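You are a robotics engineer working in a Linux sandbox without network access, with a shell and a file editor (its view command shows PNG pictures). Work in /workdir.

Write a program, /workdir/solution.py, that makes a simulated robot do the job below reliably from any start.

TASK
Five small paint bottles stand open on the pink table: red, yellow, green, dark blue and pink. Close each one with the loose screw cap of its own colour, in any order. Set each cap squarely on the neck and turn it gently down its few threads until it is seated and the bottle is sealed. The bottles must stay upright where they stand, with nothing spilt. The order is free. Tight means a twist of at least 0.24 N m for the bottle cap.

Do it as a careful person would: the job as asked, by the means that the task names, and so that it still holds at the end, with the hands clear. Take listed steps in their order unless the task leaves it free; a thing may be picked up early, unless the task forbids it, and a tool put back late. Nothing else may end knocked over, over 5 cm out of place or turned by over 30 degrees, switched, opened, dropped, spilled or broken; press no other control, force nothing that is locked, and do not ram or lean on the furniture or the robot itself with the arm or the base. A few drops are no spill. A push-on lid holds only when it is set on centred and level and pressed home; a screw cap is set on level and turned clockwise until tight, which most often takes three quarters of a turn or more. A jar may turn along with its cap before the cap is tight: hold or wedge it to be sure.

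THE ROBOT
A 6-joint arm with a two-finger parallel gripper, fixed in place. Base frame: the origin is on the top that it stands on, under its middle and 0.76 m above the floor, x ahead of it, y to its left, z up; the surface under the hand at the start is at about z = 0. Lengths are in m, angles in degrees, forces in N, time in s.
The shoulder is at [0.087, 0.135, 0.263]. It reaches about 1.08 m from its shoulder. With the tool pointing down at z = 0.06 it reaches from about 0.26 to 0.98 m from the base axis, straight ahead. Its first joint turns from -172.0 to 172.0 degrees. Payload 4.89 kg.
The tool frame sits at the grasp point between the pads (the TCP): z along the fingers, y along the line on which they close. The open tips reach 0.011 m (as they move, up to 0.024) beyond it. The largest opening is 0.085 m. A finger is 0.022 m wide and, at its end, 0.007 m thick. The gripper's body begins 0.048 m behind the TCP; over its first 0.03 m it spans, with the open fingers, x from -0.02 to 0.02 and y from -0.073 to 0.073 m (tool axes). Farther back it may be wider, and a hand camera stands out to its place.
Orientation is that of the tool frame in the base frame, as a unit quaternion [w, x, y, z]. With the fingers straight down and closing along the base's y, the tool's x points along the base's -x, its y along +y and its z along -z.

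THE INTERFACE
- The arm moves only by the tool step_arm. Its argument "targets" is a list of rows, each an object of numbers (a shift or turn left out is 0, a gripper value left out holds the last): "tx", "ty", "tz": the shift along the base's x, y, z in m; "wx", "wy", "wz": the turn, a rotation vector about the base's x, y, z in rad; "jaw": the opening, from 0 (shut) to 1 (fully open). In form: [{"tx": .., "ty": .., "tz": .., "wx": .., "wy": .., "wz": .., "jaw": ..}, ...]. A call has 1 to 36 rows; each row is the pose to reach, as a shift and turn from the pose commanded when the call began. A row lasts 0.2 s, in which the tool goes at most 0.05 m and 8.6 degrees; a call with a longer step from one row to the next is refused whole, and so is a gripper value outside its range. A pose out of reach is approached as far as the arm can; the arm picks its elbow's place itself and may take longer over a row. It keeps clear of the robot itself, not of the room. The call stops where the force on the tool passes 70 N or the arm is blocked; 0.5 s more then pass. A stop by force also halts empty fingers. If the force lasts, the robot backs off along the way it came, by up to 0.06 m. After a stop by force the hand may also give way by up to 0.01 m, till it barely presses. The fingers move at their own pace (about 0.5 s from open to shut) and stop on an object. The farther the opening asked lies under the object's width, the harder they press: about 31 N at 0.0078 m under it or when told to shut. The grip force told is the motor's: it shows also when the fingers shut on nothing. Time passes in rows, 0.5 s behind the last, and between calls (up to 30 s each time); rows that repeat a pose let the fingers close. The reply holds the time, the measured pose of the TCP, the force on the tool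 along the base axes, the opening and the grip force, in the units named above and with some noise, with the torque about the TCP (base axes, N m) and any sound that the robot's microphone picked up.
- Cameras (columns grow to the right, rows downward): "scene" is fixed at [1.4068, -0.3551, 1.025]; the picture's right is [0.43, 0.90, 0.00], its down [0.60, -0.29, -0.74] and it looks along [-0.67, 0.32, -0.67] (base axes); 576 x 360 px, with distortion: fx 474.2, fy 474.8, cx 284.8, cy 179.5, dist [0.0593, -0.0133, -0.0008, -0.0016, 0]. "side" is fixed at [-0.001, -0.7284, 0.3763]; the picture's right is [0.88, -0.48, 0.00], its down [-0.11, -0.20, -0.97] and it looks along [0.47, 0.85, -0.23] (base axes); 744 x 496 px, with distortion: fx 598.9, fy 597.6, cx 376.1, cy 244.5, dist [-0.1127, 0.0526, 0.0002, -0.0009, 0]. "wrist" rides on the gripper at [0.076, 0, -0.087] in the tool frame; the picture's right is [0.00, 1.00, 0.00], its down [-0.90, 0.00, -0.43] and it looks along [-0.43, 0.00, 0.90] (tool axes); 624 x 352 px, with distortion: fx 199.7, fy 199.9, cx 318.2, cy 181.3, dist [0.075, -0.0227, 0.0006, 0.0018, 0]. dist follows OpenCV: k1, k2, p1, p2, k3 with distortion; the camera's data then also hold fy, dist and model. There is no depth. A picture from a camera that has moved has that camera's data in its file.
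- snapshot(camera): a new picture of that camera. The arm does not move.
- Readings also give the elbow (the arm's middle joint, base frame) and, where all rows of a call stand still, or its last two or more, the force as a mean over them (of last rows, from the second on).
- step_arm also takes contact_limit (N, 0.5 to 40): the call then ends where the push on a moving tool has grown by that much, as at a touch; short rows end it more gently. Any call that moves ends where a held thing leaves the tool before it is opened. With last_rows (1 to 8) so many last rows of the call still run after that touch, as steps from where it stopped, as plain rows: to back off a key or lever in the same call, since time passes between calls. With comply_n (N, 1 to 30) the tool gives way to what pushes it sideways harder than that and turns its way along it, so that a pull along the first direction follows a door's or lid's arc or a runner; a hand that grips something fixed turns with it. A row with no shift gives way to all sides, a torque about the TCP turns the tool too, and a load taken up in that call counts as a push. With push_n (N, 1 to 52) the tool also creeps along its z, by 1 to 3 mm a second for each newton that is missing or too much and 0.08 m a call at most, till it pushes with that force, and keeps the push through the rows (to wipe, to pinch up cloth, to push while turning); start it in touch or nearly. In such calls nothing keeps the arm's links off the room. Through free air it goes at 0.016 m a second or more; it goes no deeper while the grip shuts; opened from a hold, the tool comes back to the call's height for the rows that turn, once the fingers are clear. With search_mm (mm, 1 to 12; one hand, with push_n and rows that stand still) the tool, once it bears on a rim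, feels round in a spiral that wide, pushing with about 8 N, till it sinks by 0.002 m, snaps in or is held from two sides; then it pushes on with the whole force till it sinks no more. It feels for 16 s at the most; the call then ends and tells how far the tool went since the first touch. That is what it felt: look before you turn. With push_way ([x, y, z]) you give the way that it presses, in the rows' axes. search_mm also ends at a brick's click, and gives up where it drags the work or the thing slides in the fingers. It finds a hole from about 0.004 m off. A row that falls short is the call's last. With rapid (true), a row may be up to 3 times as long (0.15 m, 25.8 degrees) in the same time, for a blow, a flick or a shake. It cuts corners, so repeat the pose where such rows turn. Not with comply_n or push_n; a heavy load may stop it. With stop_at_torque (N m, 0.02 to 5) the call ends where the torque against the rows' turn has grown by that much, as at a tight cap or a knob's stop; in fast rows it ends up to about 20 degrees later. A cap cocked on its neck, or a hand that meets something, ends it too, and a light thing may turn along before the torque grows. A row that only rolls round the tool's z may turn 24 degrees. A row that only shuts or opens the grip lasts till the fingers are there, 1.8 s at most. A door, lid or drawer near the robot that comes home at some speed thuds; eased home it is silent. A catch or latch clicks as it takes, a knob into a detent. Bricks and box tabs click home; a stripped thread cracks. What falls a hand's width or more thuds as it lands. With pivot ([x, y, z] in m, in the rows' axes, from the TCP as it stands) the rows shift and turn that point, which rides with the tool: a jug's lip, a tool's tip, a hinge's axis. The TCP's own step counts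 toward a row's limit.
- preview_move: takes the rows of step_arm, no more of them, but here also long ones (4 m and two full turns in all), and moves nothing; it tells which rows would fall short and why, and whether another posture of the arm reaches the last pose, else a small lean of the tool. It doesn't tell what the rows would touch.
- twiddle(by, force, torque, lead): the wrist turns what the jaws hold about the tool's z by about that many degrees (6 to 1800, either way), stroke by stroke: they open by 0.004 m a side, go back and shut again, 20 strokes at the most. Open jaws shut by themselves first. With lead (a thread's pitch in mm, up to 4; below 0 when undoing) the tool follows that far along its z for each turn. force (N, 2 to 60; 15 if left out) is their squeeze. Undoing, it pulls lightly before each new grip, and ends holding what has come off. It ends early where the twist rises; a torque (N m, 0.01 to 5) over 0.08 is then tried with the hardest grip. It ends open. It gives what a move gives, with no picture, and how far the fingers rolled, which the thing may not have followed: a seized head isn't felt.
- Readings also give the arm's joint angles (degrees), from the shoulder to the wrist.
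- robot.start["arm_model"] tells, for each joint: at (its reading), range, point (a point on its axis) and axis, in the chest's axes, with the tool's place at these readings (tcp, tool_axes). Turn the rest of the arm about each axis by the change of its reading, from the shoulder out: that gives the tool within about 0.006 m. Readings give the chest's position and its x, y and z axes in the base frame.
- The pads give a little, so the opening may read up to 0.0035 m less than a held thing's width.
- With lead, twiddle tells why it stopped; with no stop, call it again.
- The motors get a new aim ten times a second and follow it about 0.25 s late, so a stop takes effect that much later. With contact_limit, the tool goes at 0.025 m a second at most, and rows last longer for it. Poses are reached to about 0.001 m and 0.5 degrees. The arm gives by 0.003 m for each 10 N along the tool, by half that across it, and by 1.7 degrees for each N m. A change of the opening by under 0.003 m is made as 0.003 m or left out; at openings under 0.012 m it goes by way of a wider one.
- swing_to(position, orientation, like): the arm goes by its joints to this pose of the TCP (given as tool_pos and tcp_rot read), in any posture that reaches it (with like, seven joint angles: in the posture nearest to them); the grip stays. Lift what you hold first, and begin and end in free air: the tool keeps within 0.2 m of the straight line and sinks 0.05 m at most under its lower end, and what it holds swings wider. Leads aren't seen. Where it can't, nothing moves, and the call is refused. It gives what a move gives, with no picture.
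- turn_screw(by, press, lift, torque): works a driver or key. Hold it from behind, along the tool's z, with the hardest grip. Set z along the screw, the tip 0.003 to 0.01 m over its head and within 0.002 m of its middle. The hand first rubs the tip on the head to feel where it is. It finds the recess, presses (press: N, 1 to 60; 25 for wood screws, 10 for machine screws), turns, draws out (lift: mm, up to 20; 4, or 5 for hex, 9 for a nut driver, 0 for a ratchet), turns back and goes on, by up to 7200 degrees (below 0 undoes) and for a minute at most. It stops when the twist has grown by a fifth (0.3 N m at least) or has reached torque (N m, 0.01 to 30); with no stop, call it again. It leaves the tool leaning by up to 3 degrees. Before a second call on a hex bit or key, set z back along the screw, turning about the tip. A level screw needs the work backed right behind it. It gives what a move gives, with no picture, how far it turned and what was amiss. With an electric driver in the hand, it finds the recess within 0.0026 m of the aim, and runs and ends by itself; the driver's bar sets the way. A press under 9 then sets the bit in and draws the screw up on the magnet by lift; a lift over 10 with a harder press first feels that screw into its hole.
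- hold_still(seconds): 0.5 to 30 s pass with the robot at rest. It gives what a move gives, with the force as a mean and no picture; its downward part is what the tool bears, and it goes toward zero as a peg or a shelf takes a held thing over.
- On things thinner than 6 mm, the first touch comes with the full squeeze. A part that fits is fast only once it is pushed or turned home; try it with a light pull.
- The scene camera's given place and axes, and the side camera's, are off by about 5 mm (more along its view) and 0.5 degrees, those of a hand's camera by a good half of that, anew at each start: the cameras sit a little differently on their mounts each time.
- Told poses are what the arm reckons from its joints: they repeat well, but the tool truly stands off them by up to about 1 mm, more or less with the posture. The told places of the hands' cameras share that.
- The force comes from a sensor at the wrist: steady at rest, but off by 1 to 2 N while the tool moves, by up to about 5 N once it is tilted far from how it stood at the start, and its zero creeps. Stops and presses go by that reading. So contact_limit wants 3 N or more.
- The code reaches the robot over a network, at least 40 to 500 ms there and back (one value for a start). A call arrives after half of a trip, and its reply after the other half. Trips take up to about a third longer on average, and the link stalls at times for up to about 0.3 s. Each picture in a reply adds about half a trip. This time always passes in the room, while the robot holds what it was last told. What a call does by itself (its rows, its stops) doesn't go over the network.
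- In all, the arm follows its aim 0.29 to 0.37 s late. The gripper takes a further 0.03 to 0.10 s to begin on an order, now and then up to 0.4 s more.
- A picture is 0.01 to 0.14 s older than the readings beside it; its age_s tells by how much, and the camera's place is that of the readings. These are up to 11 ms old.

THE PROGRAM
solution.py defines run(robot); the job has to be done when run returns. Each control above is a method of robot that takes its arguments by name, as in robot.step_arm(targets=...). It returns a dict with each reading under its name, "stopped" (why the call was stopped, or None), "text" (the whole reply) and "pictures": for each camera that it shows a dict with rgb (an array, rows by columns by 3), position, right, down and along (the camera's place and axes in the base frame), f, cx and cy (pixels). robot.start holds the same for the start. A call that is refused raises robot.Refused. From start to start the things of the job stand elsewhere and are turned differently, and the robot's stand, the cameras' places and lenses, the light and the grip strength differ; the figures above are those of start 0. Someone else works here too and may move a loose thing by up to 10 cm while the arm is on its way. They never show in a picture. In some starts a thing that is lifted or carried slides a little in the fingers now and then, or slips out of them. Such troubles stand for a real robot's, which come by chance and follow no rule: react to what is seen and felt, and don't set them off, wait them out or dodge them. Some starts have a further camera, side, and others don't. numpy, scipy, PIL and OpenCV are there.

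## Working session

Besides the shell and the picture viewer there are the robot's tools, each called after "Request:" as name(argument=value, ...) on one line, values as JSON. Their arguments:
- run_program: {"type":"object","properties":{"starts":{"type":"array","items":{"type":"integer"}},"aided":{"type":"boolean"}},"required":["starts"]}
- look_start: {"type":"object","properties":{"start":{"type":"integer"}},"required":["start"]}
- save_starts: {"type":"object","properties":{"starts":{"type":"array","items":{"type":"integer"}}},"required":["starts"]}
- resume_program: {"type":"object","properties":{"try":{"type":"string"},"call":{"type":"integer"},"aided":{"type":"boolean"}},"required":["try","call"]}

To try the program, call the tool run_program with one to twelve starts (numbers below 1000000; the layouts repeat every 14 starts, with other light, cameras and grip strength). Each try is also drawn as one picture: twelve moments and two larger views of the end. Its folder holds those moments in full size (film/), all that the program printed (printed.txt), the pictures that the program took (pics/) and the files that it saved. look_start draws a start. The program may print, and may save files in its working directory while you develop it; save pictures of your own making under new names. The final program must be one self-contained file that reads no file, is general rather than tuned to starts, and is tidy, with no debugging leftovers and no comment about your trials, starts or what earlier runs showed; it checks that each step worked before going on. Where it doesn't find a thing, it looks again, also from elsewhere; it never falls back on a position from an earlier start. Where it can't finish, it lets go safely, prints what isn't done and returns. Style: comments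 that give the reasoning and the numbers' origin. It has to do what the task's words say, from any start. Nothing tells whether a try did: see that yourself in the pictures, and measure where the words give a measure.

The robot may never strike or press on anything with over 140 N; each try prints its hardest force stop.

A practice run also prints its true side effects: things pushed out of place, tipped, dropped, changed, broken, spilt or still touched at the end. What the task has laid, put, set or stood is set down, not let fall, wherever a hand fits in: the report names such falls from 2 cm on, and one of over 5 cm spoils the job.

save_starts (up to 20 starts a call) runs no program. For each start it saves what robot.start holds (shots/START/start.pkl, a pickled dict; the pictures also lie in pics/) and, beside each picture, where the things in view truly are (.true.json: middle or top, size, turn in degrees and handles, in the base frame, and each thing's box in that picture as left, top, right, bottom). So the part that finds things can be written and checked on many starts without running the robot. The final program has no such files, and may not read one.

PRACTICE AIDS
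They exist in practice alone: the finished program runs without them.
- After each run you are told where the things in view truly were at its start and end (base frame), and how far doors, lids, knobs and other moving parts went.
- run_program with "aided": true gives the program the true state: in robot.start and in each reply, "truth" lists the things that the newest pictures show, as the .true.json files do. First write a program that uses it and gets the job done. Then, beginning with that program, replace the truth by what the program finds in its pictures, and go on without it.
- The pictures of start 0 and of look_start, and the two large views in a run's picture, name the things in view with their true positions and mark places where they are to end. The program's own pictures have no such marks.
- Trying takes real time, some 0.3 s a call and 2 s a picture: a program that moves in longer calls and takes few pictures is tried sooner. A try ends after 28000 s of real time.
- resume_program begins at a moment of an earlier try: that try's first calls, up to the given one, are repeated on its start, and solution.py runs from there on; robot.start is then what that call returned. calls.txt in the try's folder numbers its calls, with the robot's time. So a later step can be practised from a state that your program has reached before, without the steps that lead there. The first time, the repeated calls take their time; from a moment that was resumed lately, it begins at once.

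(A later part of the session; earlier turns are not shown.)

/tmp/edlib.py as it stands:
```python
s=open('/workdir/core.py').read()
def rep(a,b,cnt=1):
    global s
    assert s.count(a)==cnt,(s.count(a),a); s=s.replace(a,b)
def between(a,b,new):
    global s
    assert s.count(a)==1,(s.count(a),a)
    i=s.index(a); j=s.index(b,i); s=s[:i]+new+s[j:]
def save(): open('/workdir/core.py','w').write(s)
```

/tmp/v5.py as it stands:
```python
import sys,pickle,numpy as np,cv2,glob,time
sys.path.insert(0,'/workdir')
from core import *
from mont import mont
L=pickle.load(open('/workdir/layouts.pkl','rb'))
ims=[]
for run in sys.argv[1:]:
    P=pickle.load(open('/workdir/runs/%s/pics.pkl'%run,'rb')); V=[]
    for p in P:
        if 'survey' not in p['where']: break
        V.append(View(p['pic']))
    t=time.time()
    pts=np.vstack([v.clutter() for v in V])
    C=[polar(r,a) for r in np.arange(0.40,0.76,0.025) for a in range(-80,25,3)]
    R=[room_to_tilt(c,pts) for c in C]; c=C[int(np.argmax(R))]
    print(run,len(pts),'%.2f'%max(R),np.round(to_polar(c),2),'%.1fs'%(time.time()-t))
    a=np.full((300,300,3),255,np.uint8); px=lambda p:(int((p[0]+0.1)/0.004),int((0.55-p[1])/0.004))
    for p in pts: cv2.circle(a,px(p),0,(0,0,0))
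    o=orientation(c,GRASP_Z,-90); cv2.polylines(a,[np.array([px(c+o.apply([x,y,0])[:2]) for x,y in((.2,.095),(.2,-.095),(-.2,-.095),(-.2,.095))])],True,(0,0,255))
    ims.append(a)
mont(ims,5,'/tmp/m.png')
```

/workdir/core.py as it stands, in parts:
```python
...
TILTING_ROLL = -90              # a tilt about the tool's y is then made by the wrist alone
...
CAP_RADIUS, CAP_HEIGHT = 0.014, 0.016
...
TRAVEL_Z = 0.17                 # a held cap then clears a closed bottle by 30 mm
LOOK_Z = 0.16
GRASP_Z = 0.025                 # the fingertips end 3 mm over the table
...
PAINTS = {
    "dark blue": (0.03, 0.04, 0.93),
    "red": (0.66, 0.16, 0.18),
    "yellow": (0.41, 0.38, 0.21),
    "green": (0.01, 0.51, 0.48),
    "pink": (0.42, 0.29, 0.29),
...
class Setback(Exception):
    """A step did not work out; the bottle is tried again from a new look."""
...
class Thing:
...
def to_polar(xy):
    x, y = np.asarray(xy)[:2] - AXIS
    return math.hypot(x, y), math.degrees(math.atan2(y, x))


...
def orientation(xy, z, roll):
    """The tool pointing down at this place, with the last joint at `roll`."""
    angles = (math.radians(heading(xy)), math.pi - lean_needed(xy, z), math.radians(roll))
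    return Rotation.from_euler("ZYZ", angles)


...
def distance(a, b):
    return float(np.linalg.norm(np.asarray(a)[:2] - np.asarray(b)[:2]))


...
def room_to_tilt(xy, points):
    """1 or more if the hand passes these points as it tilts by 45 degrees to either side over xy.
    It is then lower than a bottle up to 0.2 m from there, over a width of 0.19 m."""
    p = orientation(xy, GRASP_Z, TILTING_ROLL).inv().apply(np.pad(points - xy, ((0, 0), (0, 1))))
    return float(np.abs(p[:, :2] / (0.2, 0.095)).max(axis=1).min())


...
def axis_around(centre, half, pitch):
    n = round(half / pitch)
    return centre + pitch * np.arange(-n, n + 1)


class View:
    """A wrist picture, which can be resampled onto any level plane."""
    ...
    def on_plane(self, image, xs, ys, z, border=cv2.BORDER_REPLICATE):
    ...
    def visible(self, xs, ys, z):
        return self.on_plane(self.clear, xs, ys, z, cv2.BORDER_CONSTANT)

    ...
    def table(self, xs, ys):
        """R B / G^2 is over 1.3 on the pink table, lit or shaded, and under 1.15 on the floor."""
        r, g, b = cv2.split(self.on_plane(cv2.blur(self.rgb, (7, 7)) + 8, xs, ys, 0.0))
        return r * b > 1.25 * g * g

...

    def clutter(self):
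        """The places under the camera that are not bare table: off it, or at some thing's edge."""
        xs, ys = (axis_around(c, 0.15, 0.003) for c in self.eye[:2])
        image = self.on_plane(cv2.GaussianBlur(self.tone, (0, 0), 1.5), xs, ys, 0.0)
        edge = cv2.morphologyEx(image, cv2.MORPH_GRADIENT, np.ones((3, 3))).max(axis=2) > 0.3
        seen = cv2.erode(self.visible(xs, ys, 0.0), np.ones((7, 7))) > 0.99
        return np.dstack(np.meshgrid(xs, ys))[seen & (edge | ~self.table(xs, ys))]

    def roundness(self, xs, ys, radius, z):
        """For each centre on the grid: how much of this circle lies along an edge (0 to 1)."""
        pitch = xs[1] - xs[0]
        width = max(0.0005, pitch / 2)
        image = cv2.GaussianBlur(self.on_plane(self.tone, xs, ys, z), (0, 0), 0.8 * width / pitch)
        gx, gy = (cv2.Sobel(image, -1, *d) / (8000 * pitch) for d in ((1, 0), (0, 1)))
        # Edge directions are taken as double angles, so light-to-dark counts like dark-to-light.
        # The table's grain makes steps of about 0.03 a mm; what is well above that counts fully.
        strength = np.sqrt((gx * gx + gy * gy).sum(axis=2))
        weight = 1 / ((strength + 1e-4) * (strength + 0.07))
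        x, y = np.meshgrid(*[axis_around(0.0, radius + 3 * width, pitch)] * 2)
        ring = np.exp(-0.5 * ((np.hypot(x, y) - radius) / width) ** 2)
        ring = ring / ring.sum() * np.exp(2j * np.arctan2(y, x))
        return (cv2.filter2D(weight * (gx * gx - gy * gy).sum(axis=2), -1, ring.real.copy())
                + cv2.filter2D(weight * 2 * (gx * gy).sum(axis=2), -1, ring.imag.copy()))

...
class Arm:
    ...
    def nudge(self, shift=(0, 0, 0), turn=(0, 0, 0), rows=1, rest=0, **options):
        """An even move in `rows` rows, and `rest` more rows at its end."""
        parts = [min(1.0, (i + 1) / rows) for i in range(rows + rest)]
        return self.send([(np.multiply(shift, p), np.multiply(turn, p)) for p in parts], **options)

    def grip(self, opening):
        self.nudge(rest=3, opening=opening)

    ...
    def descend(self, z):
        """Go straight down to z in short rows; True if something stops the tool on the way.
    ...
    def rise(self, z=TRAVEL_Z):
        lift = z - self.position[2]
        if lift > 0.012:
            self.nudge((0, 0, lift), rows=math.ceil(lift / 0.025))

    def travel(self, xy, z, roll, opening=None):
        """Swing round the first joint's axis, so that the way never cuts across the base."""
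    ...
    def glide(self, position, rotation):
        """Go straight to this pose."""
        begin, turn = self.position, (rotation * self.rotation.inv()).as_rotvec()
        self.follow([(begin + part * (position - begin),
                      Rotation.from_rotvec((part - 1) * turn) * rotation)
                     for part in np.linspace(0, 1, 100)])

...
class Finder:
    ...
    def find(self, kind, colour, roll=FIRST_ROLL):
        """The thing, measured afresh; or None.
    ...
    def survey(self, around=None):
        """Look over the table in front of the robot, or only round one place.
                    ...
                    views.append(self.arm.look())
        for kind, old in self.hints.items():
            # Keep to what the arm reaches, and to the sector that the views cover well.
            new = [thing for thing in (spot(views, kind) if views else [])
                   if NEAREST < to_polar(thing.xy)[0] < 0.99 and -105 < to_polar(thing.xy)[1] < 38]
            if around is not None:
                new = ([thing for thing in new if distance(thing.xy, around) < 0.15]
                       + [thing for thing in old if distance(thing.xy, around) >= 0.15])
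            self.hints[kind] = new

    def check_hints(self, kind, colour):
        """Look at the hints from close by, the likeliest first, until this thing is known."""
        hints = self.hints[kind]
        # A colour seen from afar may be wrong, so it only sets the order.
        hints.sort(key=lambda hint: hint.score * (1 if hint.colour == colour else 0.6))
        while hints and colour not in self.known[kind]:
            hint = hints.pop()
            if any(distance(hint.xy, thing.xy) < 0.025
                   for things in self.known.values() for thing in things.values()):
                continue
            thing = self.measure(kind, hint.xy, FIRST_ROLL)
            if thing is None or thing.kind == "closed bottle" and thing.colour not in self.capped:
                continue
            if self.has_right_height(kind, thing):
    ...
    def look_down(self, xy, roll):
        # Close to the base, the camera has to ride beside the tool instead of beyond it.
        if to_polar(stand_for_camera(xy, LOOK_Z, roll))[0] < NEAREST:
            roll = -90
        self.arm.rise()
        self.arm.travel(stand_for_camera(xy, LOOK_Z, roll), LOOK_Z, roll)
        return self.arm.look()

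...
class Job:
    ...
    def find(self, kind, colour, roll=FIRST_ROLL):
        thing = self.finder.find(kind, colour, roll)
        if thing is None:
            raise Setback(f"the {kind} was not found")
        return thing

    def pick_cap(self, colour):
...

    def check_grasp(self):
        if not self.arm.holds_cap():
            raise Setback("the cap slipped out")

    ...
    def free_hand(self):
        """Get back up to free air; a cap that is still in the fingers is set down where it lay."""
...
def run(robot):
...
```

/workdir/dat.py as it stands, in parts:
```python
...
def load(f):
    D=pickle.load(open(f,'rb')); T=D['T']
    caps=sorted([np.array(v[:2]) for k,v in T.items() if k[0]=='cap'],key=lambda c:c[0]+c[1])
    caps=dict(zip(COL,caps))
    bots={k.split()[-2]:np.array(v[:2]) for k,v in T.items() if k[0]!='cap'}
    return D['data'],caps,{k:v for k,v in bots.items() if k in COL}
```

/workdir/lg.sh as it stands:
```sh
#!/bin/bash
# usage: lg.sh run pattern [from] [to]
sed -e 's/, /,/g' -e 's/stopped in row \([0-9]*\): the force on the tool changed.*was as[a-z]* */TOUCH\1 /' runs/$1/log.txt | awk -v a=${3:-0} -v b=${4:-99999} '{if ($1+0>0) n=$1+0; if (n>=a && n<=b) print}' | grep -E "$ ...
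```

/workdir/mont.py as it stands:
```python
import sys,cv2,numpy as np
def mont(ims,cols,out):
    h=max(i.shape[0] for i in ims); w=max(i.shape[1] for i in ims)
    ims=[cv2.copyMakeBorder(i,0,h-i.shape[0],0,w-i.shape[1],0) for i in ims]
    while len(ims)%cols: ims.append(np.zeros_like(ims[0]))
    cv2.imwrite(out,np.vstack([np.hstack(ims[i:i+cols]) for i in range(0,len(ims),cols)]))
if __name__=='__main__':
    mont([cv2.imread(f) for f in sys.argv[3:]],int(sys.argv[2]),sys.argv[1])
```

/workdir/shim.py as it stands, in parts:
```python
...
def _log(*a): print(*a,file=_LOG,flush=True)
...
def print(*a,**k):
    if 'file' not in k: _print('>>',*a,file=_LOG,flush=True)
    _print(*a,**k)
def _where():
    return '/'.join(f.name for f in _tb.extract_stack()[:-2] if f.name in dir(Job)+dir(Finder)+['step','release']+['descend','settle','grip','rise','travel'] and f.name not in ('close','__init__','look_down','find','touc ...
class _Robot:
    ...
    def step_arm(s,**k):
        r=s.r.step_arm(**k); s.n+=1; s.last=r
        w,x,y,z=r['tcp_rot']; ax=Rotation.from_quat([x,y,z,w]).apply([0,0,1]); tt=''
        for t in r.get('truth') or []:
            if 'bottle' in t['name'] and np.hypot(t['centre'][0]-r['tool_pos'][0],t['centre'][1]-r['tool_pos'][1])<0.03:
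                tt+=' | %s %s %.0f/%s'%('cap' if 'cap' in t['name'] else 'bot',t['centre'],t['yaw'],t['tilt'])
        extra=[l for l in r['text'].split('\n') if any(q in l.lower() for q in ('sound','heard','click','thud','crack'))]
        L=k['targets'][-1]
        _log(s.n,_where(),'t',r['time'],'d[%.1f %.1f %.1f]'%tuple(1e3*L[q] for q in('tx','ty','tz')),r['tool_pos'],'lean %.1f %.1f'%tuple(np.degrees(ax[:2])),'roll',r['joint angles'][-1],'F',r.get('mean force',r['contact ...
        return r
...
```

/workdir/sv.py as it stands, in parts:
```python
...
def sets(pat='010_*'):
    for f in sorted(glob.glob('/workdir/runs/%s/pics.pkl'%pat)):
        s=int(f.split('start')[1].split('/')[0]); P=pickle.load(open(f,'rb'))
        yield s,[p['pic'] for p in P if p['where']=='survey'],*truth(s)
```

View /tmp/m.png

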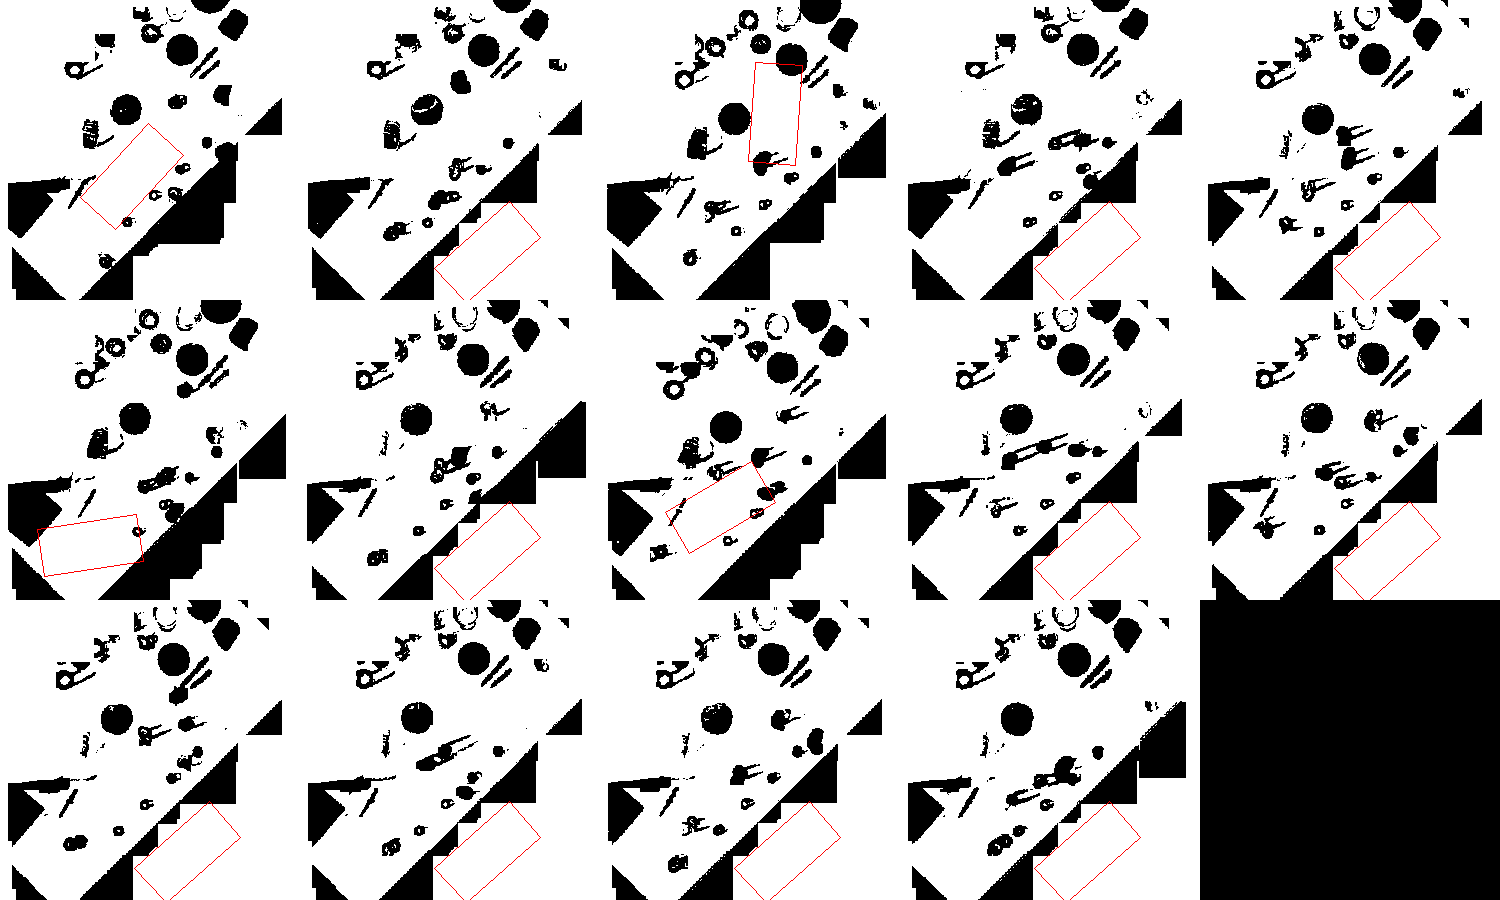

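```bash
cd /workdir && cat > /tmp/ed.py <<'E'
exec(open('/tmp/edlib.py').read())
between('''    def clutter(self):''','''    def roundness(self''','''    def bare_and_taken(self):
        """The places under the camera that are bare table, and those off it or at a thing's edge."""
        xs, ys = (axis_around(c, 0.15, 0.003) for c in self.eye[:2])
        image = self.on_plane(cv2.GaussianBlur(self.tone, (0, 0), 1.5), xs, ys, 0.0)
        edge = cv2.morphologyEx(image, cv2.MORPH_GRADIENT, np.ones((3, 3))).max(axis=2) > 0.3
        bare = self.table(xs, ys) & ~edge
        seen = cv2.erode(self.visible(xs, ys, 0.0), np.ones((7, 7))) > 0.99
        places = np.dstack(np.meshgrid(xs, ys))
        return places[seen & bare], places[seen & ~bare]

''')
rep('''            self.hints[kind] = new

''','''            self.hints[kind] = new
        return views

    def free_place(self):
        """The place on the table where the hand has the most room to tilt; or None."""
        bottles = np.array([bottle.xy for colour in PAINTS
                            if (bottle := self.find("bottle", colour))])
        bare, taken = map(np.vstack, zip(*(view.bare_and_taken() for view in self.survey())))
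        places = [xy for xy in np.unique(bare.round(2), axis=0)[::3]
                  if 0.38 < to_polar(xy)[0] < 0.75 and -80 < to_polar(xy)[1] < 20
                  and room_to_tilt(xy, bottles) >= 1]
        taken = np.unique(taken.round(2), axis=0)
        return max(places, key=lambda xy: room_to_tilt(xy, taken), default=None)

''')
save()
E
python3 /tmp/ed.py && python3 - <<'E'
s=open('/tmp/v5.py').read()
a=s.index("    pts=np.vstack"); b=s.index("    print(run")
s=s[:a]+'''    bare,pts=map(np.vstack,zip(*(v.bare_and_taken() for v in V)))
    B=np.array(list(L[int(run.split('start')[1])%14][1].values()))
    C=[xy for xy in np.unique(bare.round(2),axis=0)[::3] if 0.38<to_polar(xy)[0]<0.75 and -80<to_polar(xy)[1]<20 and room_to_tilt(xy,B)>=1]
    pts=np.unique(pts.round(2),axis=0)
    R=[room_to_tilt(c,pts) for c in C]; c=C[int(np.argmax(R))]; print(len(C),c,end=' ')
'''+s[b:]
s=s.replace("cv2.circle(a,px(p),0,(0,0,0))","cv2.circle(a,px(p),1,(0,0,0),-1)\n    for p in B: cv2.circle(a,px(p),5,(255,0,0),-1)")
open('/tmp/v5.py','w').write(s)
E
python3 /tmp/v5.py $(for i in 67 68 69 70 71 72 73 74 75 76 77 78; do echo 020_start$i; done) 018_start65 018_start66
```

```text
203 [ 0.46 -0.1 ] 020_start67 3818 1.00 [  0.41 -14.04] 0.4s
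398 [0.64 0.07] 020_start68 3525 0.76 [0.58 6.88] 0.4s
441 [0.59 0.1 ] 020_start69 4322 0.76 [ 0.54 10.68] 0.6s
382 [ 0.21 -0.42] 020_start70 3568 0.84 [  0.45 -70.35] 0.5s
508 [ 0.16 -0.47] 020_start71 3383 0.83 [  0.48 -77.99] 0.4s
325 [ 0.26 -0.44] 020_start72 4415 0.88 [  0.48 -65.56] 0.5s
169 [ 0.32 -0.29] 020_start73 3780 0.65 [  0.39 -48.12] 0.5s
386 [0.79 0.06] 020_start74 4296 0.66 [0.73 4.7 ] 0.5s
423 [ 0.17 -0.45] 020_start75 3499 0.82 [  0.46 -76.26] 0.5s
277 [ 0.15 -0.49] 020_start76 3419 0.73 [  0.5  -79.59] 0.4s
246 [ 0.39 -0.2 ] 020_start77 3465 0.85 [  0.39 -31.22] 0.4s
299 [ 0.32 -0.3 ] 020_start78 3432 0.68 [  0.4  -49.09] 0.4s
165 [0.51 0.09] 018_start65 3453 0.75 [ 0.46 11.31] 0.5s
375 [0.53 0.09] 018_start66 3808 0.78 [ 0.48 10.84] 0.4s
```

View /tmp/m.png

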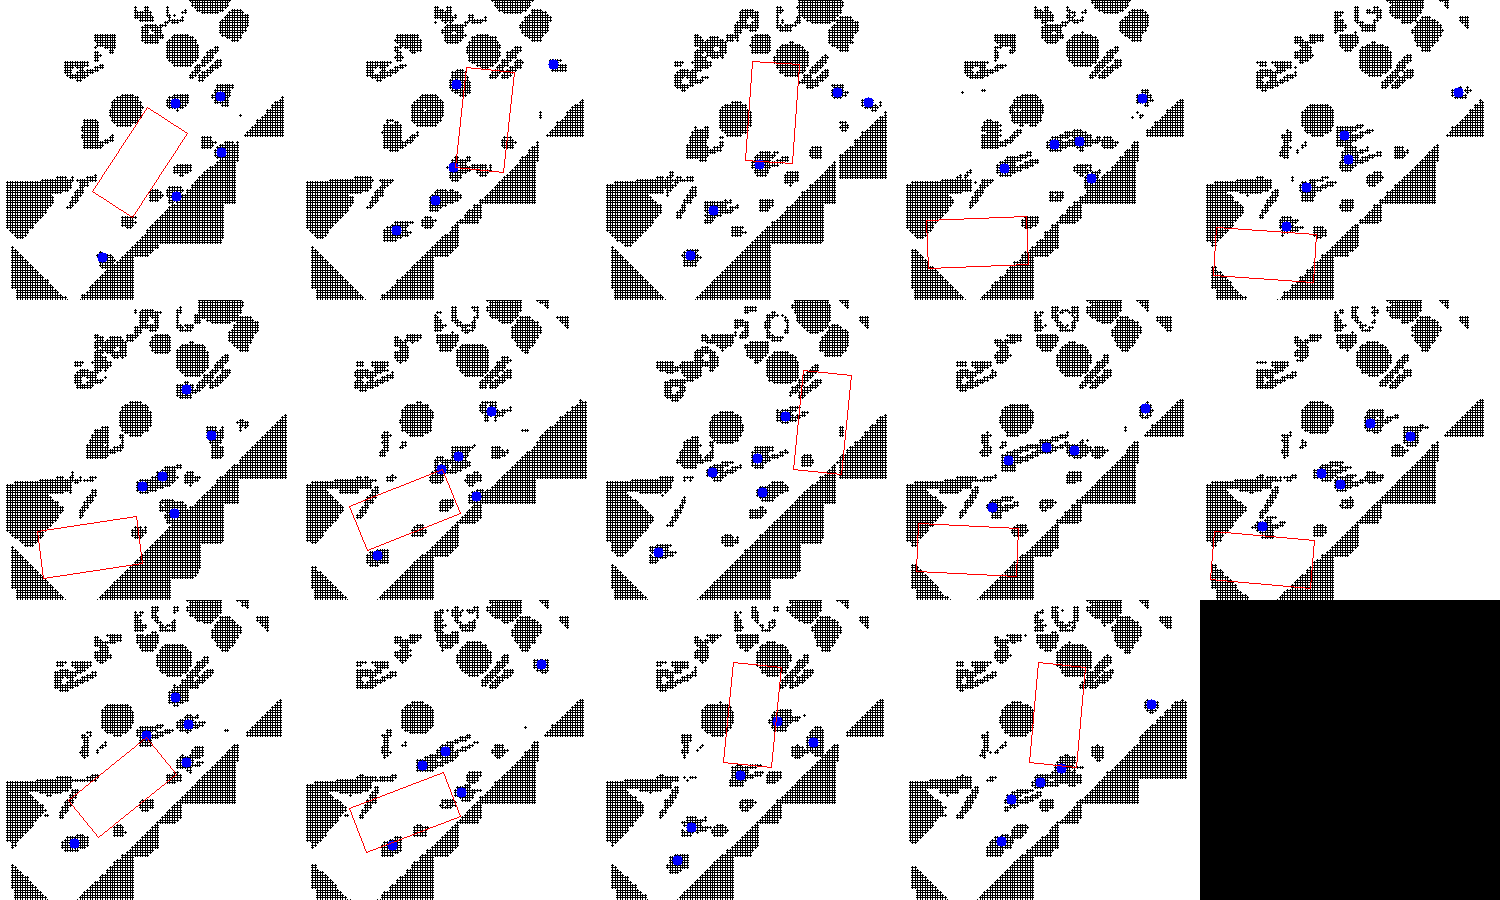

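```bash
cd /workdir && cat > /tmp/ed.py <<'E'
exec(open('/tmp/edlib.py').read())
rep('''        return max(places, key=lambda xy: room_to_tilt(xy, taken), default=None)
''','''        # Most other things are flat, so a gap to a bottle has to be wider to count as much.
        return max(places, default=None,
                   key=lambda xy: min(room_to_tilt(xy, taken), 0.6 * room_to_tilt(xy, bottles)))
''')
rep('''    def check_grasp(self):''','''    def quarter_turn(self, xy, lying):
        """Tip the cap between the open fingers over by 90 degrees: grip it with the hand tilted one
        way, and set it down with the hand tilted the other way."""
        arm = self.arm
        upright = orientation(xy, GRASP_Z, TILTING_ROLL)
        # With the cap's middle here, at the pads' ends, their corners stay 3 mm over the table.
        middle = (0.004 if lying else -0.004, 0, 0.022)
        before, after = (CAP_RADIUS, CAP_HEIGHT / 2) if lying else (CAP_HEIGHT / 2, CAP_RADIUS)

        def tilt(angle, height, lift):
            """Swing over by way of a lift; True if the way down to this height is blocked."""
            rotation = upright * Rotation.from_euler("y", angle, degrees=True)
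            position = np.array([*xy, height]) - rotation.apply(middle)
            arm.nudge((0, 0, lift), rows=3)
            arm.glide(position + (0, 0, lift), rotation)
            return arm.descend(position[2])

        if tilt(45, before, 0.008):
            raise Setback("the fingers came down on something")
        arm.grip(self.CARRYING)
        self.check_grasp()
        tilt(-45, after - 0.002, 0.018)
        arm.grip(self.OPENING)

    def check_grasp(self):''')
save()
E
python3 /tmp/ed.py && cat > /tmp/exp1.py <<'E'

def run(robot):
    job=Job(robot); arm=job.arm; F=job.finder
    def truth(xy):
        c=[t for t in arm.state.get('truth') or [] if t['name']=='bottle cap' and distance(t['centre'],xy)<0.06]
        return [(t['centre'],t['yaw'],t['tilt']) for t in c]
    def pictures(tag,place):
        arm.rise(); arm.glide(arm.position,orientation(arm.position,TRAVEL_Z,-90))
        for roll in (-90,-160):
            F.look_down(place,roll); _log('DATA',tag,len(_PICS),place)
        n=len(_PICS); F.survey(around=place); _log('SURV',tag,n+1,len(_PICS),place)
        F.look_down(place,-90)
    def come(place):
        arm.travel(place,LOOK_Z,-90,0.05); arm.descend(GRASP_Z)
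    place=F.free_place(); print('place',place)
    for colour in COLOURS:
        job.pick_cap(colour); g=job.grasp
        arm.travel(place,TRAVEL_Z,-90); arm.descend(GRASP_Z-0.012); arm.grip(0.05); job.grasp=None
        job.quarter_turn(place,False); pictures(colour+' side',place)
        come(place); job.quarter_turn(place,True); pictures(colour+' upturned',place)
        come(place); job.quarter_turn(place,False); job.quarter_turn(place,True); pictures(colour+' upright',place)
        F.known['cap'][colour]=Thing('cap',colour,place,1)
        job.pick_cap(colour); job.grasp.cap=g.cap; job.grasp.roll=g.roll; job.free_hand()
E
(cat core.py; echo "COLOURS=['pink']"; cat /tmp/exp1.py; sed -e "s/if 'bottle' in t\['name'\] and np.hypot(t\['centre'\]\[0\]-r\['tool_pos'\]\[0\],t\['centre'\]\[1\]-r\['tool_pos'\]\[1\])<0.03/if 'bottle' in t['name'] and np.hypot(t['centre'][0]-r['tool_pos'][0],t['centre'][1]-r['tool_pos'][1])<0.045/" shim.py) > solution.py; sed -i "s/\['descend','settle','grip','rise','travel'\]/['descend','settle','grip','rise','travel','glide','tilt']/" shim.py solution.py
```

```text
(no output)
```

Request:
run_program(starts=[67], aided=true)

```text
start 67: the program ran to its end; ended at 477 s after 266 calls; force stops 0; side effects: none; picture: runs/025_start67/film.png
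truly, at the start (base frame, m): bottle of green watercolour middle [0.78, 0.165, 0.055], turned -141.0 degrees; bottle of red watercolour middle [0.605, -0.234, 0.055], turned -89.0 degrees; bottle of yellow watercolour middle [0.786, -0.059, 0.055], turned 77.0 degrees; bottle of dark blue watercolour middle [0.31, -0.479, 0.055], turned 155.0 degrees; bottle of pink watercolour middle [0.601, 0.138, 0.055], turned 6.0 degrees; bottle cap middle [0.516, -0.233, 0.008], turned 45.0 degrees; bottle cap middle [0.41, -0.339, 0.008], turned 45.0 degrees; blue-hub syringe middle [0.227, -0.2, 0.005], turned 149.0 degrees; bottle cap middle [0.622, -0.127, 0.008], turned 45.0 degrees; blue-hub syringe plunger middle [0.195, -0.253, 0.007], slid to 0.0306 (shut 0.0, open 0.053); innermost cup of the lying stack middle [0.26, -0.002, 0.03], turned -13.0 degrees; stacked paper cup middle [0.261, 0.003, 0.029], turned 175.0 degrees; stacked paper cup middle [0.262, 0.009, 0.028], turned 154.0 degrees; stacked paper cup middle [0.263, 0.014, 0.027], turned -20.0 degrees; stacked paper cup middle [0.264, 0.02, 0.027], turned -5.0 degrees; stacked paper cup middle [0.265, 0.025, 0.026], turned -159.0 degrees
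truly, at the end (base frame, m): bottle of green watercolour middle [0.78, 0.165, 0.055], turned -141.0 degrees; bottle of red watercolour middle [0.605, -0.234, 0.055], turned -89.0 degrees; bottle of yellow watercolour middle [0.786, -0.059, 0.055], turned 77.0 degrees; bottle of dark blue watercolour middle [0.31, -0.479, 0.055], turned 155.0 degrees; bottle of pink watercolour middle [0.601, 0.138, 0.055], turned 6.0 degrees; bottle cap middle [0.834, 0.084, 0.008], turned -62.0 degrees; bottle cap middle [0.728, -0.021, 0.008], turned 45.0 degrees; green-hub syringe middle [0.725, 0.257, 0.005], turned -49.0 degrees; green-hub syringe plunger middle [0.749, 0.277, 0.006], slid to -0.0 (shut 0.0, open 0.053); yellow-hub syringe middle [0.703, 0.286, 0.005], turned -42.0 degrees; yellow-hub syringe plunger middle [0.741, 0.328, 0.007], slid to 0.0255 (shut 0.0, open 0.053); bottle cap middle [0.622, -0.127, 0.008], turned 45.0 degrees; needle guard middle [0.847, 0.382, 0.003], turned 115.0 degrees; blank scalloped card middle [0.632, 0.352, 0.001], turned -155.0 degrees; sponge middle [0.834, 0.452, 0.016]
truly, parts that move: blue-hub syringe plunger slides from 0 (shut) to 53 (open) mm: 30.6 at the start, 30.6 to 30.6 on the way, 30.6 at the end; turntable plate turns from 0 (shut) to 360 (open) degrees: -0 at the start, -0 to -0 on the way, -0 at the end; green-hub syringe plunger slides from 0 (shut) to 53 (open) mm: -0 at the start, -0 to -0 on the way, -0 at the end; yellow-hub syringe plunger slides from 0 (shut) to 53 (open) mm: 25.5 at the start, 25.5 to 25.5 on the way, 25.5 at the end
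place [ 0.43 -0.15]
```

```bash
cd /workdir && W=260 ./lg.sh 025_start67 'quarter_turn|DATA' | sed -e 's/quarter_turn\///' -e 's/ t [0-9.]* d\[[^]]*\]//' -e 's/ T \[[^]]*\]//' | cut -c1-170
cat > /tmp/v6.py <<'E'
import sys,pickle,re,numpy as np,cv2
sys.path.insert(0,'/workdir')
from core import *
from mont import mont
ims=[]
for run in sys.argv[1:]:
    P=pickle.load(open('/workdir/runs/%s/pics.pkl'%run,'rb'))
    for l in open('/workdir/runs/%s/log.txt'%run):
        m=re.match(r'DATA (.*) (\d+) \[',l)
        if m:
            v=View(P[int(m[2])-1]['pic']); xs,ys=(axis_around(c,0.03,0.0004) for c in v.eye[:2])
            a=np.clip(v.on_plane(v.rgb,xs,ys,0.016),0,255).astype(np.uint8)[::-1,:,::-1].copy()
            cv2.putText(a,m[1],(2,12),0,0.4,(255,255,255)); ims.append(a)
mont(ims,min(len(ims),12),'/tmp/m.png')
E
python3 /tmp/v6.py 025_start67
```

```text
150 tilt [0.43,-0.1501,0.0349] lean -0.2 -0.5 roll -89.5 F [-0.3,-0.1,-0.5] w 0.0496 0.0   | cap [0.429,-0.151,0.008] -63/0
151 tilt/glide [0.4387,-0.1409,0.034] lean -26.9 -30.3 roll -57.5 F [0.2,-0.9,-1.5] w 0.0496 0.1   | cap [0.429,-0.151,0.008] -63/0
152 tilt/descend [0.4386,-0.1411,0.0266] lean -27.1 -30.2 roll -57.5 F [-0.5,-0.5,-1.1] w 0.0496 0.1   | cap [0.429,-0.151,0.008] -63/0
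153 grip [0.4386,-0.1412,0.0266] lean -26.9 -30.3 roll -57.5 F [-0.13,-0.23,-0.81] w 0.0276 17.6   | cap [0.429,-0.151,0.008] -63/0
154 tilt [0.4381,-0.1405,0.0446] lean -26.9 -30.3 roll -57.5 F [-1.0,-0.8,-2.2] w 0.0276 17.1   | cap [0.429,-0.151,0.026] -63/0
155 tilt/glide [0.4176,-0.164,0.042] lean 26.8 30.4 roll -128.4 F [-0.7,0.4,-0.6] w 0.0276 17.5   | cap [0.431,-0.15,0.03] -42/90
156 tilt/descend [0.4177,-0.164,0.0259] lean 26.8 30.4 roll -128.4 F [-1.3,0.4,0.2] w 0.0276 17.4 TOUCH  | cap [0.431,-0.15,0.014] -42/90
157 tilt/descend [0.4176,-0.164,0.0259] lean 26.8 30.4 roll -128.4 F [-1.0,0.0,0.7] w 0.0276 17.4 TOUCH  | cap [0.431,-0.15,0.014] -42/90
158 grip [0.4176,-0.164,0.0259] lean 26.8 30.4 roll -128.4 F [-0.97,0.05,0.1] w 0.0496 0.1   | cap [0.439,-0.157,0.014] -42/90
DATA pink side 65 [ 0.43 -0.15]
DATA pink side 66 [ 0.43 -0.15]
181 tilt [0.43,-0.1506,0.0331] lean 0.2 -0.4 roll -89.9 F [0.2,0.1,-0.4] w 0.0496 0.1   | cap [0.439,-0.157,0.014] -42/90
182 tilt/glide [0.4418,-0.1362,0.0344] lean -27.1 -30.2 roll -56.4 F [-0.6,-0.5,-1.0] w 0.0496 0.0   | cap [0.439,-0.157,0.014] -41/90
183 tilt/descend [0.4418,-0.1364,0.0269] lean -27.1 -30.2 roll -56.4 F [0.0,-0.2,-1.2] w 0.0496 0.1   | cap [0.439,-0.157,0.014] -41/90
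184 grip [0.4418,-0.1364,0.027] lean -27.1 -30.2 roll -56.4 F [0.02,-0.25,-0.85] w 0.0281 20.3   | cap [0.429,-0.151,0.014] -36/90
185 tilt [0.4421,-0.1364,0.0447] lean -27.2 -30.1 roll -56.4 F [0.1,-0.6,-1.4] w 0.0281 19.8   | cap [0.429,-0.151,0.032] -36/90
186 tilt/glide [0.4215,-0.1588,0.0422] lean 27.0 30.1 roll -126.9 F [-0.7,-0.3,-0.6] w 0.0281 19.9   | cap [0.431,-0.149,0.025] 25/174
187 tilt/descend [0.4214,-0.1587,0.0267] lean 27.0 30.1 roll -126.9 F [-0.5,-0.2,0.0] w 0.0276 20.8 TOUCH  | cap [0.431,-0.149,0.009] 25/176
188 tilt/descend [0.4217,-0.1586,0.0262] lean 27.0 30.1 roll -126.9 F [-0.1,-0.2,-0.2] w 0.0276 19.4 TOUCH  | cap [0.431,-0.149,0.009] 25/177
189 grip [0.4217,-0.1586,0.0262] lean 27.0 30.1 roll -126.9 F [-0.32,-0.14,-0.04] w 0.0496 0.0  
DATA pink upturned 74 [ 0.43 -0.15]
DATA pink upturned 75 [ 0.43 -0.15]
212 tilt [0.4302,-0.1496,0.0329] lean 0.1 -0.2 roll -89.8 F [-0.2,0.0,-0.7] w 0.0496 0.1  
213 tilt/glide [0.4383,-0.1406,0.0341] lean -27.0 -30.4 roll -57.4 F [-0.5,-0.5,-1.3] w 0.0496 0.0  
214 tilt/descend [0.4384,-0.1407,0.027] lean -27.0 -30.2 roll -57.4 F [-0.2,-0.3,-0.9] w 0.0496 0.1  
215 grip [0.4385,-0.1406,0.0271] lean -27.0 -30.2 roll -57.4 F [-0.02,-0.31,-0.86] w 0.0271 17.3   | cap [0.431,-0.149,0.008] 24/180
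216 tilt [0.4385,-0.1406,0.0453] lean -27.0 -30.2 roll -57.4 F [-0.5,-0.5,-1.2] w 0.0271 17.5   | cap [0.431,-0.149,0.026] 24/180
217 tilt/glide [0.4176,-0.1642,0.0424] lean 27.0 30.3 roll -128.1 F [-0.5,0.3,-0.3] w 0.0271 17.0   | cap [0.431,-0.15,0.033] -42/90
218 tilt/descend [0.4173,-0.1643,0.025] lean 27.0 30.3 roll -128.1 F [-0.7,-0.4,-0.1] w 0.0271 17.4   | cap [0.431,-0.15,0.016] -42/90
219 grip [0.4173,-0.1643,0.025] lean 27.0 30.3 roll -128.1 F [-0.79,-0.1,-0.01] w 0.0504 0.2   | cap [0.431,-0.153,0.014] -42/90
220 tilt [0.4173,-0.1639,0.0322] lean 27.0 30.3 roll -128.1 F [-0.8,-0.4,-0.4] w 0.0504 0.0   | cap [0.431,-0.153,0.014] -42/90
221 tilt/glide [0.4427,-0.1363,0.0351] lean -26.7 -30.3 roll -56.8 F [-0.3,-0.6,-0.9] w 0.0504 0.2   | cap [0.431,-0.153,0.014] -42/90
222 tilt/descend [0.4431,-0.1362,0.0267] lean -26.7 -30.3 roll -56.8 F [0.2,-0.3,-0.8] w 0.0504 0.0   | cap [0.431,-0.153,0.014] -42/90
223 grip [0.443,-0.1362,0.0266] lean -26.7 -30.3 roll -56.8 F [0.01,-0.27,-0.82] w 0.0271 18.5   | cap [0.429,-0.151,0.014] -42/90
224 tilt [0.4428,-0.1362,0.0447] lean -26.8 -30.2 roll -56.8 F [-0.3,-0.5,-1.4] w 0.0271 18.3   | cap [0.429,-0.151,0.032] -42/90
225 tilt/glide [0.4212,-0.1589,0.0419] lean 27.0 30.0 roll -126.9 F [-0.2,-0.5,-0.4] w 0.0271 18.2   | cap [0.43,-0.149,0.023] -100/0
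226 tilt/descend [0.4212,-0.1591,0.0268] lean 27.0 30.0 roll -126.9 F [-0.6,-0.1,1.2] w 0.0271 18.1 TOUCH  | cap [0.43,-0.149,0.008] -100/0
227 tilt/descend [0.4209,-0.1593,0.0268] lean 27.0 30.0 roll -127.0 F [-1.2,-0.1,0.6] w 0.0271 18.2 TOUCH  | cap [0.43,-0.15,0.008] -100/0
228 grip [0.4209,-0.1593,0.0268] lean 26.9 30.1 roll -127.0 F [-1.07,0.03,0.26] w 0.0499 0.0   | cap [0.43,-0.15,0.008] -100/0
DATA pink upright 83 [ 0.43 -0.15]
DATA pink upright 84 [ 0.43 -0.15]
```

View /tmp/m.png

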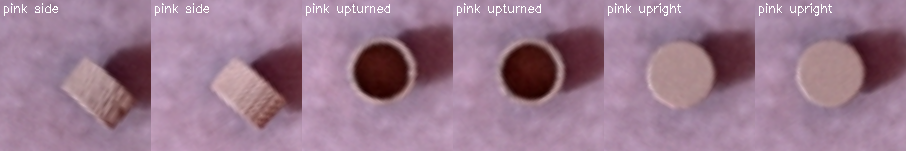

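```bash
cd /workdir && sed -i "s/COLOURS=\['pink'\]/COLOURS=list(PAINTS)/" solution.py && grep -n "^COLOURS" solution.py
```

```text
878:COLOURS=list(PAINTS)
```

Request:
run_program(starts=[68,73,76], aided=true)

```text
start 68: the program crashed; ended at 430 s after 229 calls; force stops 0; side effects: none; picture: runs/026_start68/film.png
truly, at the start (base frame, m): bottle of green watercolour middle [0.524, 0.214, 0.055], turned -30.0 degrees; bottle of red watercolour middle [0.514, -0.121, 0.055], turned 125.0 degrees; bottle of yellow watercolour middle [0.443, -0.25, 0.055], turned -65.0 degrees; bottle of dark blue watercolour middle [0.287, -0.371, 0.055], turned -21.0 degrees; bottle of pink watercolour middle [0.915, 0.294, 0.055], turned -10.0 degrees; innermost cup of the lying stack middle [0.26, -0.002, 0.03], turned -13.0 degrees; stacked paper cup middle [0.261, 0.003, 0.029], turned 175.0 degrees; stacked paper cup middle [0.262, 0.009, 0.028], turned 154.0 degrees; bottle cap middle [0.516, -0.233, 0.008], turned 45.0 degrees; stacked paper cup middle [0.263, 0.014, 0.027], turned -20.0 degrees; stacked paper cup middle [0.264, 0.02, 0.027], turned -5.0 degrees; stacked paper cup middle [0.265, 0.025, 0.026], turned -159.0 degrees; stacked paper cup middle [0.266, 0.03, 0.025], turned 169.0 degrees; bottle cap middle [0.622, -0.127, 0.008], turned 45.0 degrees; scalloped card middle [0.405, 0.111, 0.001], turned 20.0 degrees; blue-hub syringe middle [0.227, -0.199, 0.005], turned 149.0 degrees
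truly, at the end (base frame, m): bottle of green watercolour middle [0.524, 0.214, 0.055], turned -30.0 degrees; bottle of red watercolour middle [0.514, -0.121, 0.055], turned 125.0 degrees; bottle of yellow watercolour middle [0.443, -0.25, 0.055], turned -65.0 degrees; bottle of dark blue watercolour middle [0.287, -0.371, 0.055], turned -21.0 degrees; bottle of pink watercolour middle [0.915, 0.294, 0.055], turned -10.0 degrees; bottle cap middle [0.118, -0.383, 0.014], turned 102.0 degrees; needle guard middle [0.129, -0.272, 0.003], turned 115.0 degrees; blue-hub syringe plunger middle [0.195, -0.253, 0.007], slid to 0.0306 (shut 0.0, open 0.053); blue-hub syringe middle [0.227, -0.199, 0.005], turned 149.0 degrees; paper towel middle [-0.028, -0.262, 0.0], its own corners [[-0.018, -0.403, 0.0], [0.113, -0.252, 0.0], [-0.038, -0.121, 0.0], [-0.169, -0.271, 0.0]], 100% lying open; cocktail stick middle [0.156, -0.157, 0.001], turned 145.0 degrees; cocktail stick middle [0.132, -0.142, 0.001], turned 152.0 degrees; bottle cap middle [0.516, -0.233, 0.008], turned 45.0 degrees
truly, parts that move: blue-hub syringe plunger slides from 0 (shut) to 53 (open) mm: 30.6 at the start, 30.6 to 30.6 on the way, 30.6 at the end; turntable plate turns from 0 (shut) to 360 (open) degrees: -0 at the start, -0 to -0 on the way, -0 at the end; green-hub syringe plunger slides from 0 (shut) to 53 (open) mm: -0 at the start, -0 to -0 on the way, -0 at the end; yellow-hub syringe plunger slides from 0 (shut) to 53 (open) mm: 25.5 at the start, 25.5 to 25.5 on the way, 25.5 at the end
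place [ 0.15 -0.48]
Traceback (most recent call last):
  File "solution.py", line 950, in run
    try: _run(_Robot(robot))
         ~~~~^^^^^^^^^^^^^^^
  File "solution.py", line 899, in run
    come(place); job.quarter_turn(place,False); job.quarter_turn(place,True); pictures(colour+' upright',place)
                                                ~~~~~~~~~~~~~~~~^^^^^^^^^^^^
  File "solution.py", line 686, in quarter_turn
    self.check_grasp()
    ~~~~~~~~~~~~~~~~^^
  File "solution.py", line 692, in check_grasp
    raise Setback("the cap slipped out")
<run_path>.Setback: the cap slipped out

start 73: the program crashed; ended at 529 s after 294 calls; force stops 0; side effects: none; picture: runs/026_start73/film.png
truly, at the start (base frame, m): bottle of green watercolour middle [0.606, -0.234, 0.055], turned 158.0 degrees; bottle of red watercolour middle [0.467, -0.127, 0.055], turned -57.0 degrees; bottle of yellow watercolour middle [0.534, -0.074, 0.055], turned 142.0 degrees; bottle of dark blue watercolour middle [0.211, -0.472, 0.055], turned 116.0 degrees; bottle of pink watercolour middle [0.666, 0.105, 0.055], turned 17.0 degrees; scalloped card middle [0.37, 0.075, 0.001], turned 20.0 degrees; stacked paper cup middle [0.231, -0.005, 0.025], turned 169.0 degrees; stacked paper cup middle [0.23, -0.01, 0.026], turned -159.0 degrees; stacked paper cup middle [0.229, -0.016, 0.027], turned -5.0 degrees; stacked paper cup middle [0.228, -0.021, 0.027], turned -20.0 degrees; stacked paper cup middle [0.227, -0.027, 0.028], turned 154.0 degrees; stacked paper cup middle [0.226, -0.032, 0.029], turned 175.0 degrees; innermost cup of the lying stack middle [0.225, -0.037, 0.03], turned -13.0 degrees; bottle cap middle [0.693, -0.057, 0.008], turned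 45.0 degrees; bottle cap middle [0.587, -0.163, 0.008], turned 45.0 degrees; blank scalloped card middle [0.596, 0.316, 0.001], turned -155.0 degrees
truly, at the end (base frame, m): 
truly, parts that move: blue-hub syringe plunger slides from 0 (shut) to 53 (open) mm: 30.6 at the start, 30.6 to 30.6 on the way, 30.6 at the end; turntable plate turns from 0 (shut) to 360 (open) degrees: -0 at the start, -0 to -0 on the way, -0 at the end; green-hub syringe plunger slides from 0 (shut) to 53 (open) mm: -0 at the start, -0 to -0 on the way, -0 at the end; yellow-hub syringe plunger slides from 0 (shut) to 53 (open) mm: 25.5 at the start, 25.5 to 25.5 on the way, 25.5 at the end
place [ 0.31 -0.3 ]
Traceback (most recent call last):
  File "solution.py", line 950, in run
    try: _run(_Robot(robot))
         ~~~~^^^^^^^^^^^^^^^
  File "solution.py", line 897, in run
    job.quarter_turn(place,False); pictures(colour+' side',place)
    ~~~~~~~~~~~~~~~~^^^^^^^^^^^^^
  File "solution.py", line 686, in quarter_turn
    self.check_grasp()
    ~~~~~~~~~~~~~~~~^^
  File "solution.py", line 692, in check_grasp
    raise Setback("the cap slipped out")
<run_path>.Setback: the cap slipped out

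start 76: the program crashed; ended at 338 s after 190 calls; force stops 0; side effects: none; picture: runs/026_start76/film.png
truly, at the start (base frame, m): bottle of green watercolour middle [0.74, 0.004, 0.055], turned 128.0 degrees; bottle of red watercolour middle [0.462, -0.189, 0.055], turned -142.0 degrees; bottle of yellow watercolour middle [0.384, -0.144, 0.055], turned -118.0 degrees; bottle of dark blue watercolour middle [0.148, -0.354, 0.055], turned -73.0 degrees; bottle of pink watercolour middle [0.583, 0.057, 0.055], turned 110.0 degrees; bottle cap middle [0.375, -0.375, 0.008], turned 45.0 degrees; blue-hub syringe plunger middle [0.159, -0.288, 0.007], slid to 0.0306 (shut 0.0, open 0.053); blue-hub syringe middle [0.191, -0.235, 0.005], turned 149.0 degrees; bottle cap middle [0.481, -0.269, 0.008], turned 45.0 degrees; needle guard middle [0.094, -0.307, 0.003], turned 115.0 degrees; cocktail stick middle [0.121, -0.192, 0.001], turned 145.0 degrees; cocktail stick middle [0.096, -0.177, 0.001], turned 152.0 degrees
truly, at the end (base frame, m): bottle of green watercolour middle [0.74, 0.004, 0.055], turned 128.0 degrees; bottle of red watercolour middle [0.462, -0.189, 0.055], turned -142.0 degrees; bottle of yellow watercolour middle [0.384, -0.144, 0.055], turned -118.0 degrees; bottle of dark blue watercolour middle [0.148, -0.354, 0.055], turned -73.0 degrees; bottle of pink watercolour middle [0.583, 0.057, 0.055], turned 110.0 degrees; bottle cap middle [0.129, -0.484, 0.008], turned -107.0 degrees; blue-hub syringe plunger middle [0.159, -0.288, 0.007], slid to 0.0306 (shut 0.0, open 0.053); needle guard middle [0.094, -0.307, 0.003], turned 115.0 degrees; blue-hub syringe middle [0.191, -0.235, 0.005], turned 149.0 degrees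; cocktail stick middle [0.121, -0.192, 0.001], turned 145.0 degrees; paper towel middle [-0.064, -0.297, 0.0], its own corners [[-0.054, -0.438, 0.0], [0.077, -0.287, 0.0], [-0.074, -0.156, 0.0], [-0.205, -0.307, 0.0]], 100% lying open; cocktail stick middle [0.096, -0.177, 0.001], turned 152.0 degrees; bottle cap middle [0.481, -0.269, 0.008], turned 45.0 degrees
truly, parts that move: blue-hub syringe plunger slides from 0 (shut) to 53 (open) mm: 30.6 at the start, 30.6 to 30.6 on the way, 30.6 at the end; turntable plate turns from 0 (shut) to 360 (open) degrees: -0 at the start, -0 to -0 on the way, -0 at the end; green-hub syringe plunger slides from 0 (shut) to 53 (open) mm: -0 at the start, -0 to -0 on the way, -0 at the end; yellow-hub syringe plunger slides from 0 (shut) to 53 (open) mm: 25.5 at the start, 25.5 to 25.5 on the way, 25.5 at the end
place [ 0.16 -0.48]
Traceback (most recent call last):
  File "solution.py", line 950, in run
    try: _run(_Robot(robot))
         ~~~~^^^^^^^^^^^^^^^
  File "solution.py", line 898, in run
    come(place); job.quarter_turn(place,True); pictures(colour+' upturned',place)
                 ~~~~~~~~~~~~~~~~^^^^^^^^^^^^
  File "solution.py", line 686, in quarter_turn
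    self.check_grasp()
    ~~~~~~~~~~~~~~~~^^
  File "solution.py", line 692, in check_grasp
    raise Setback("the cap slipped out")
<run_path>.Setback: the cap slipped out
```

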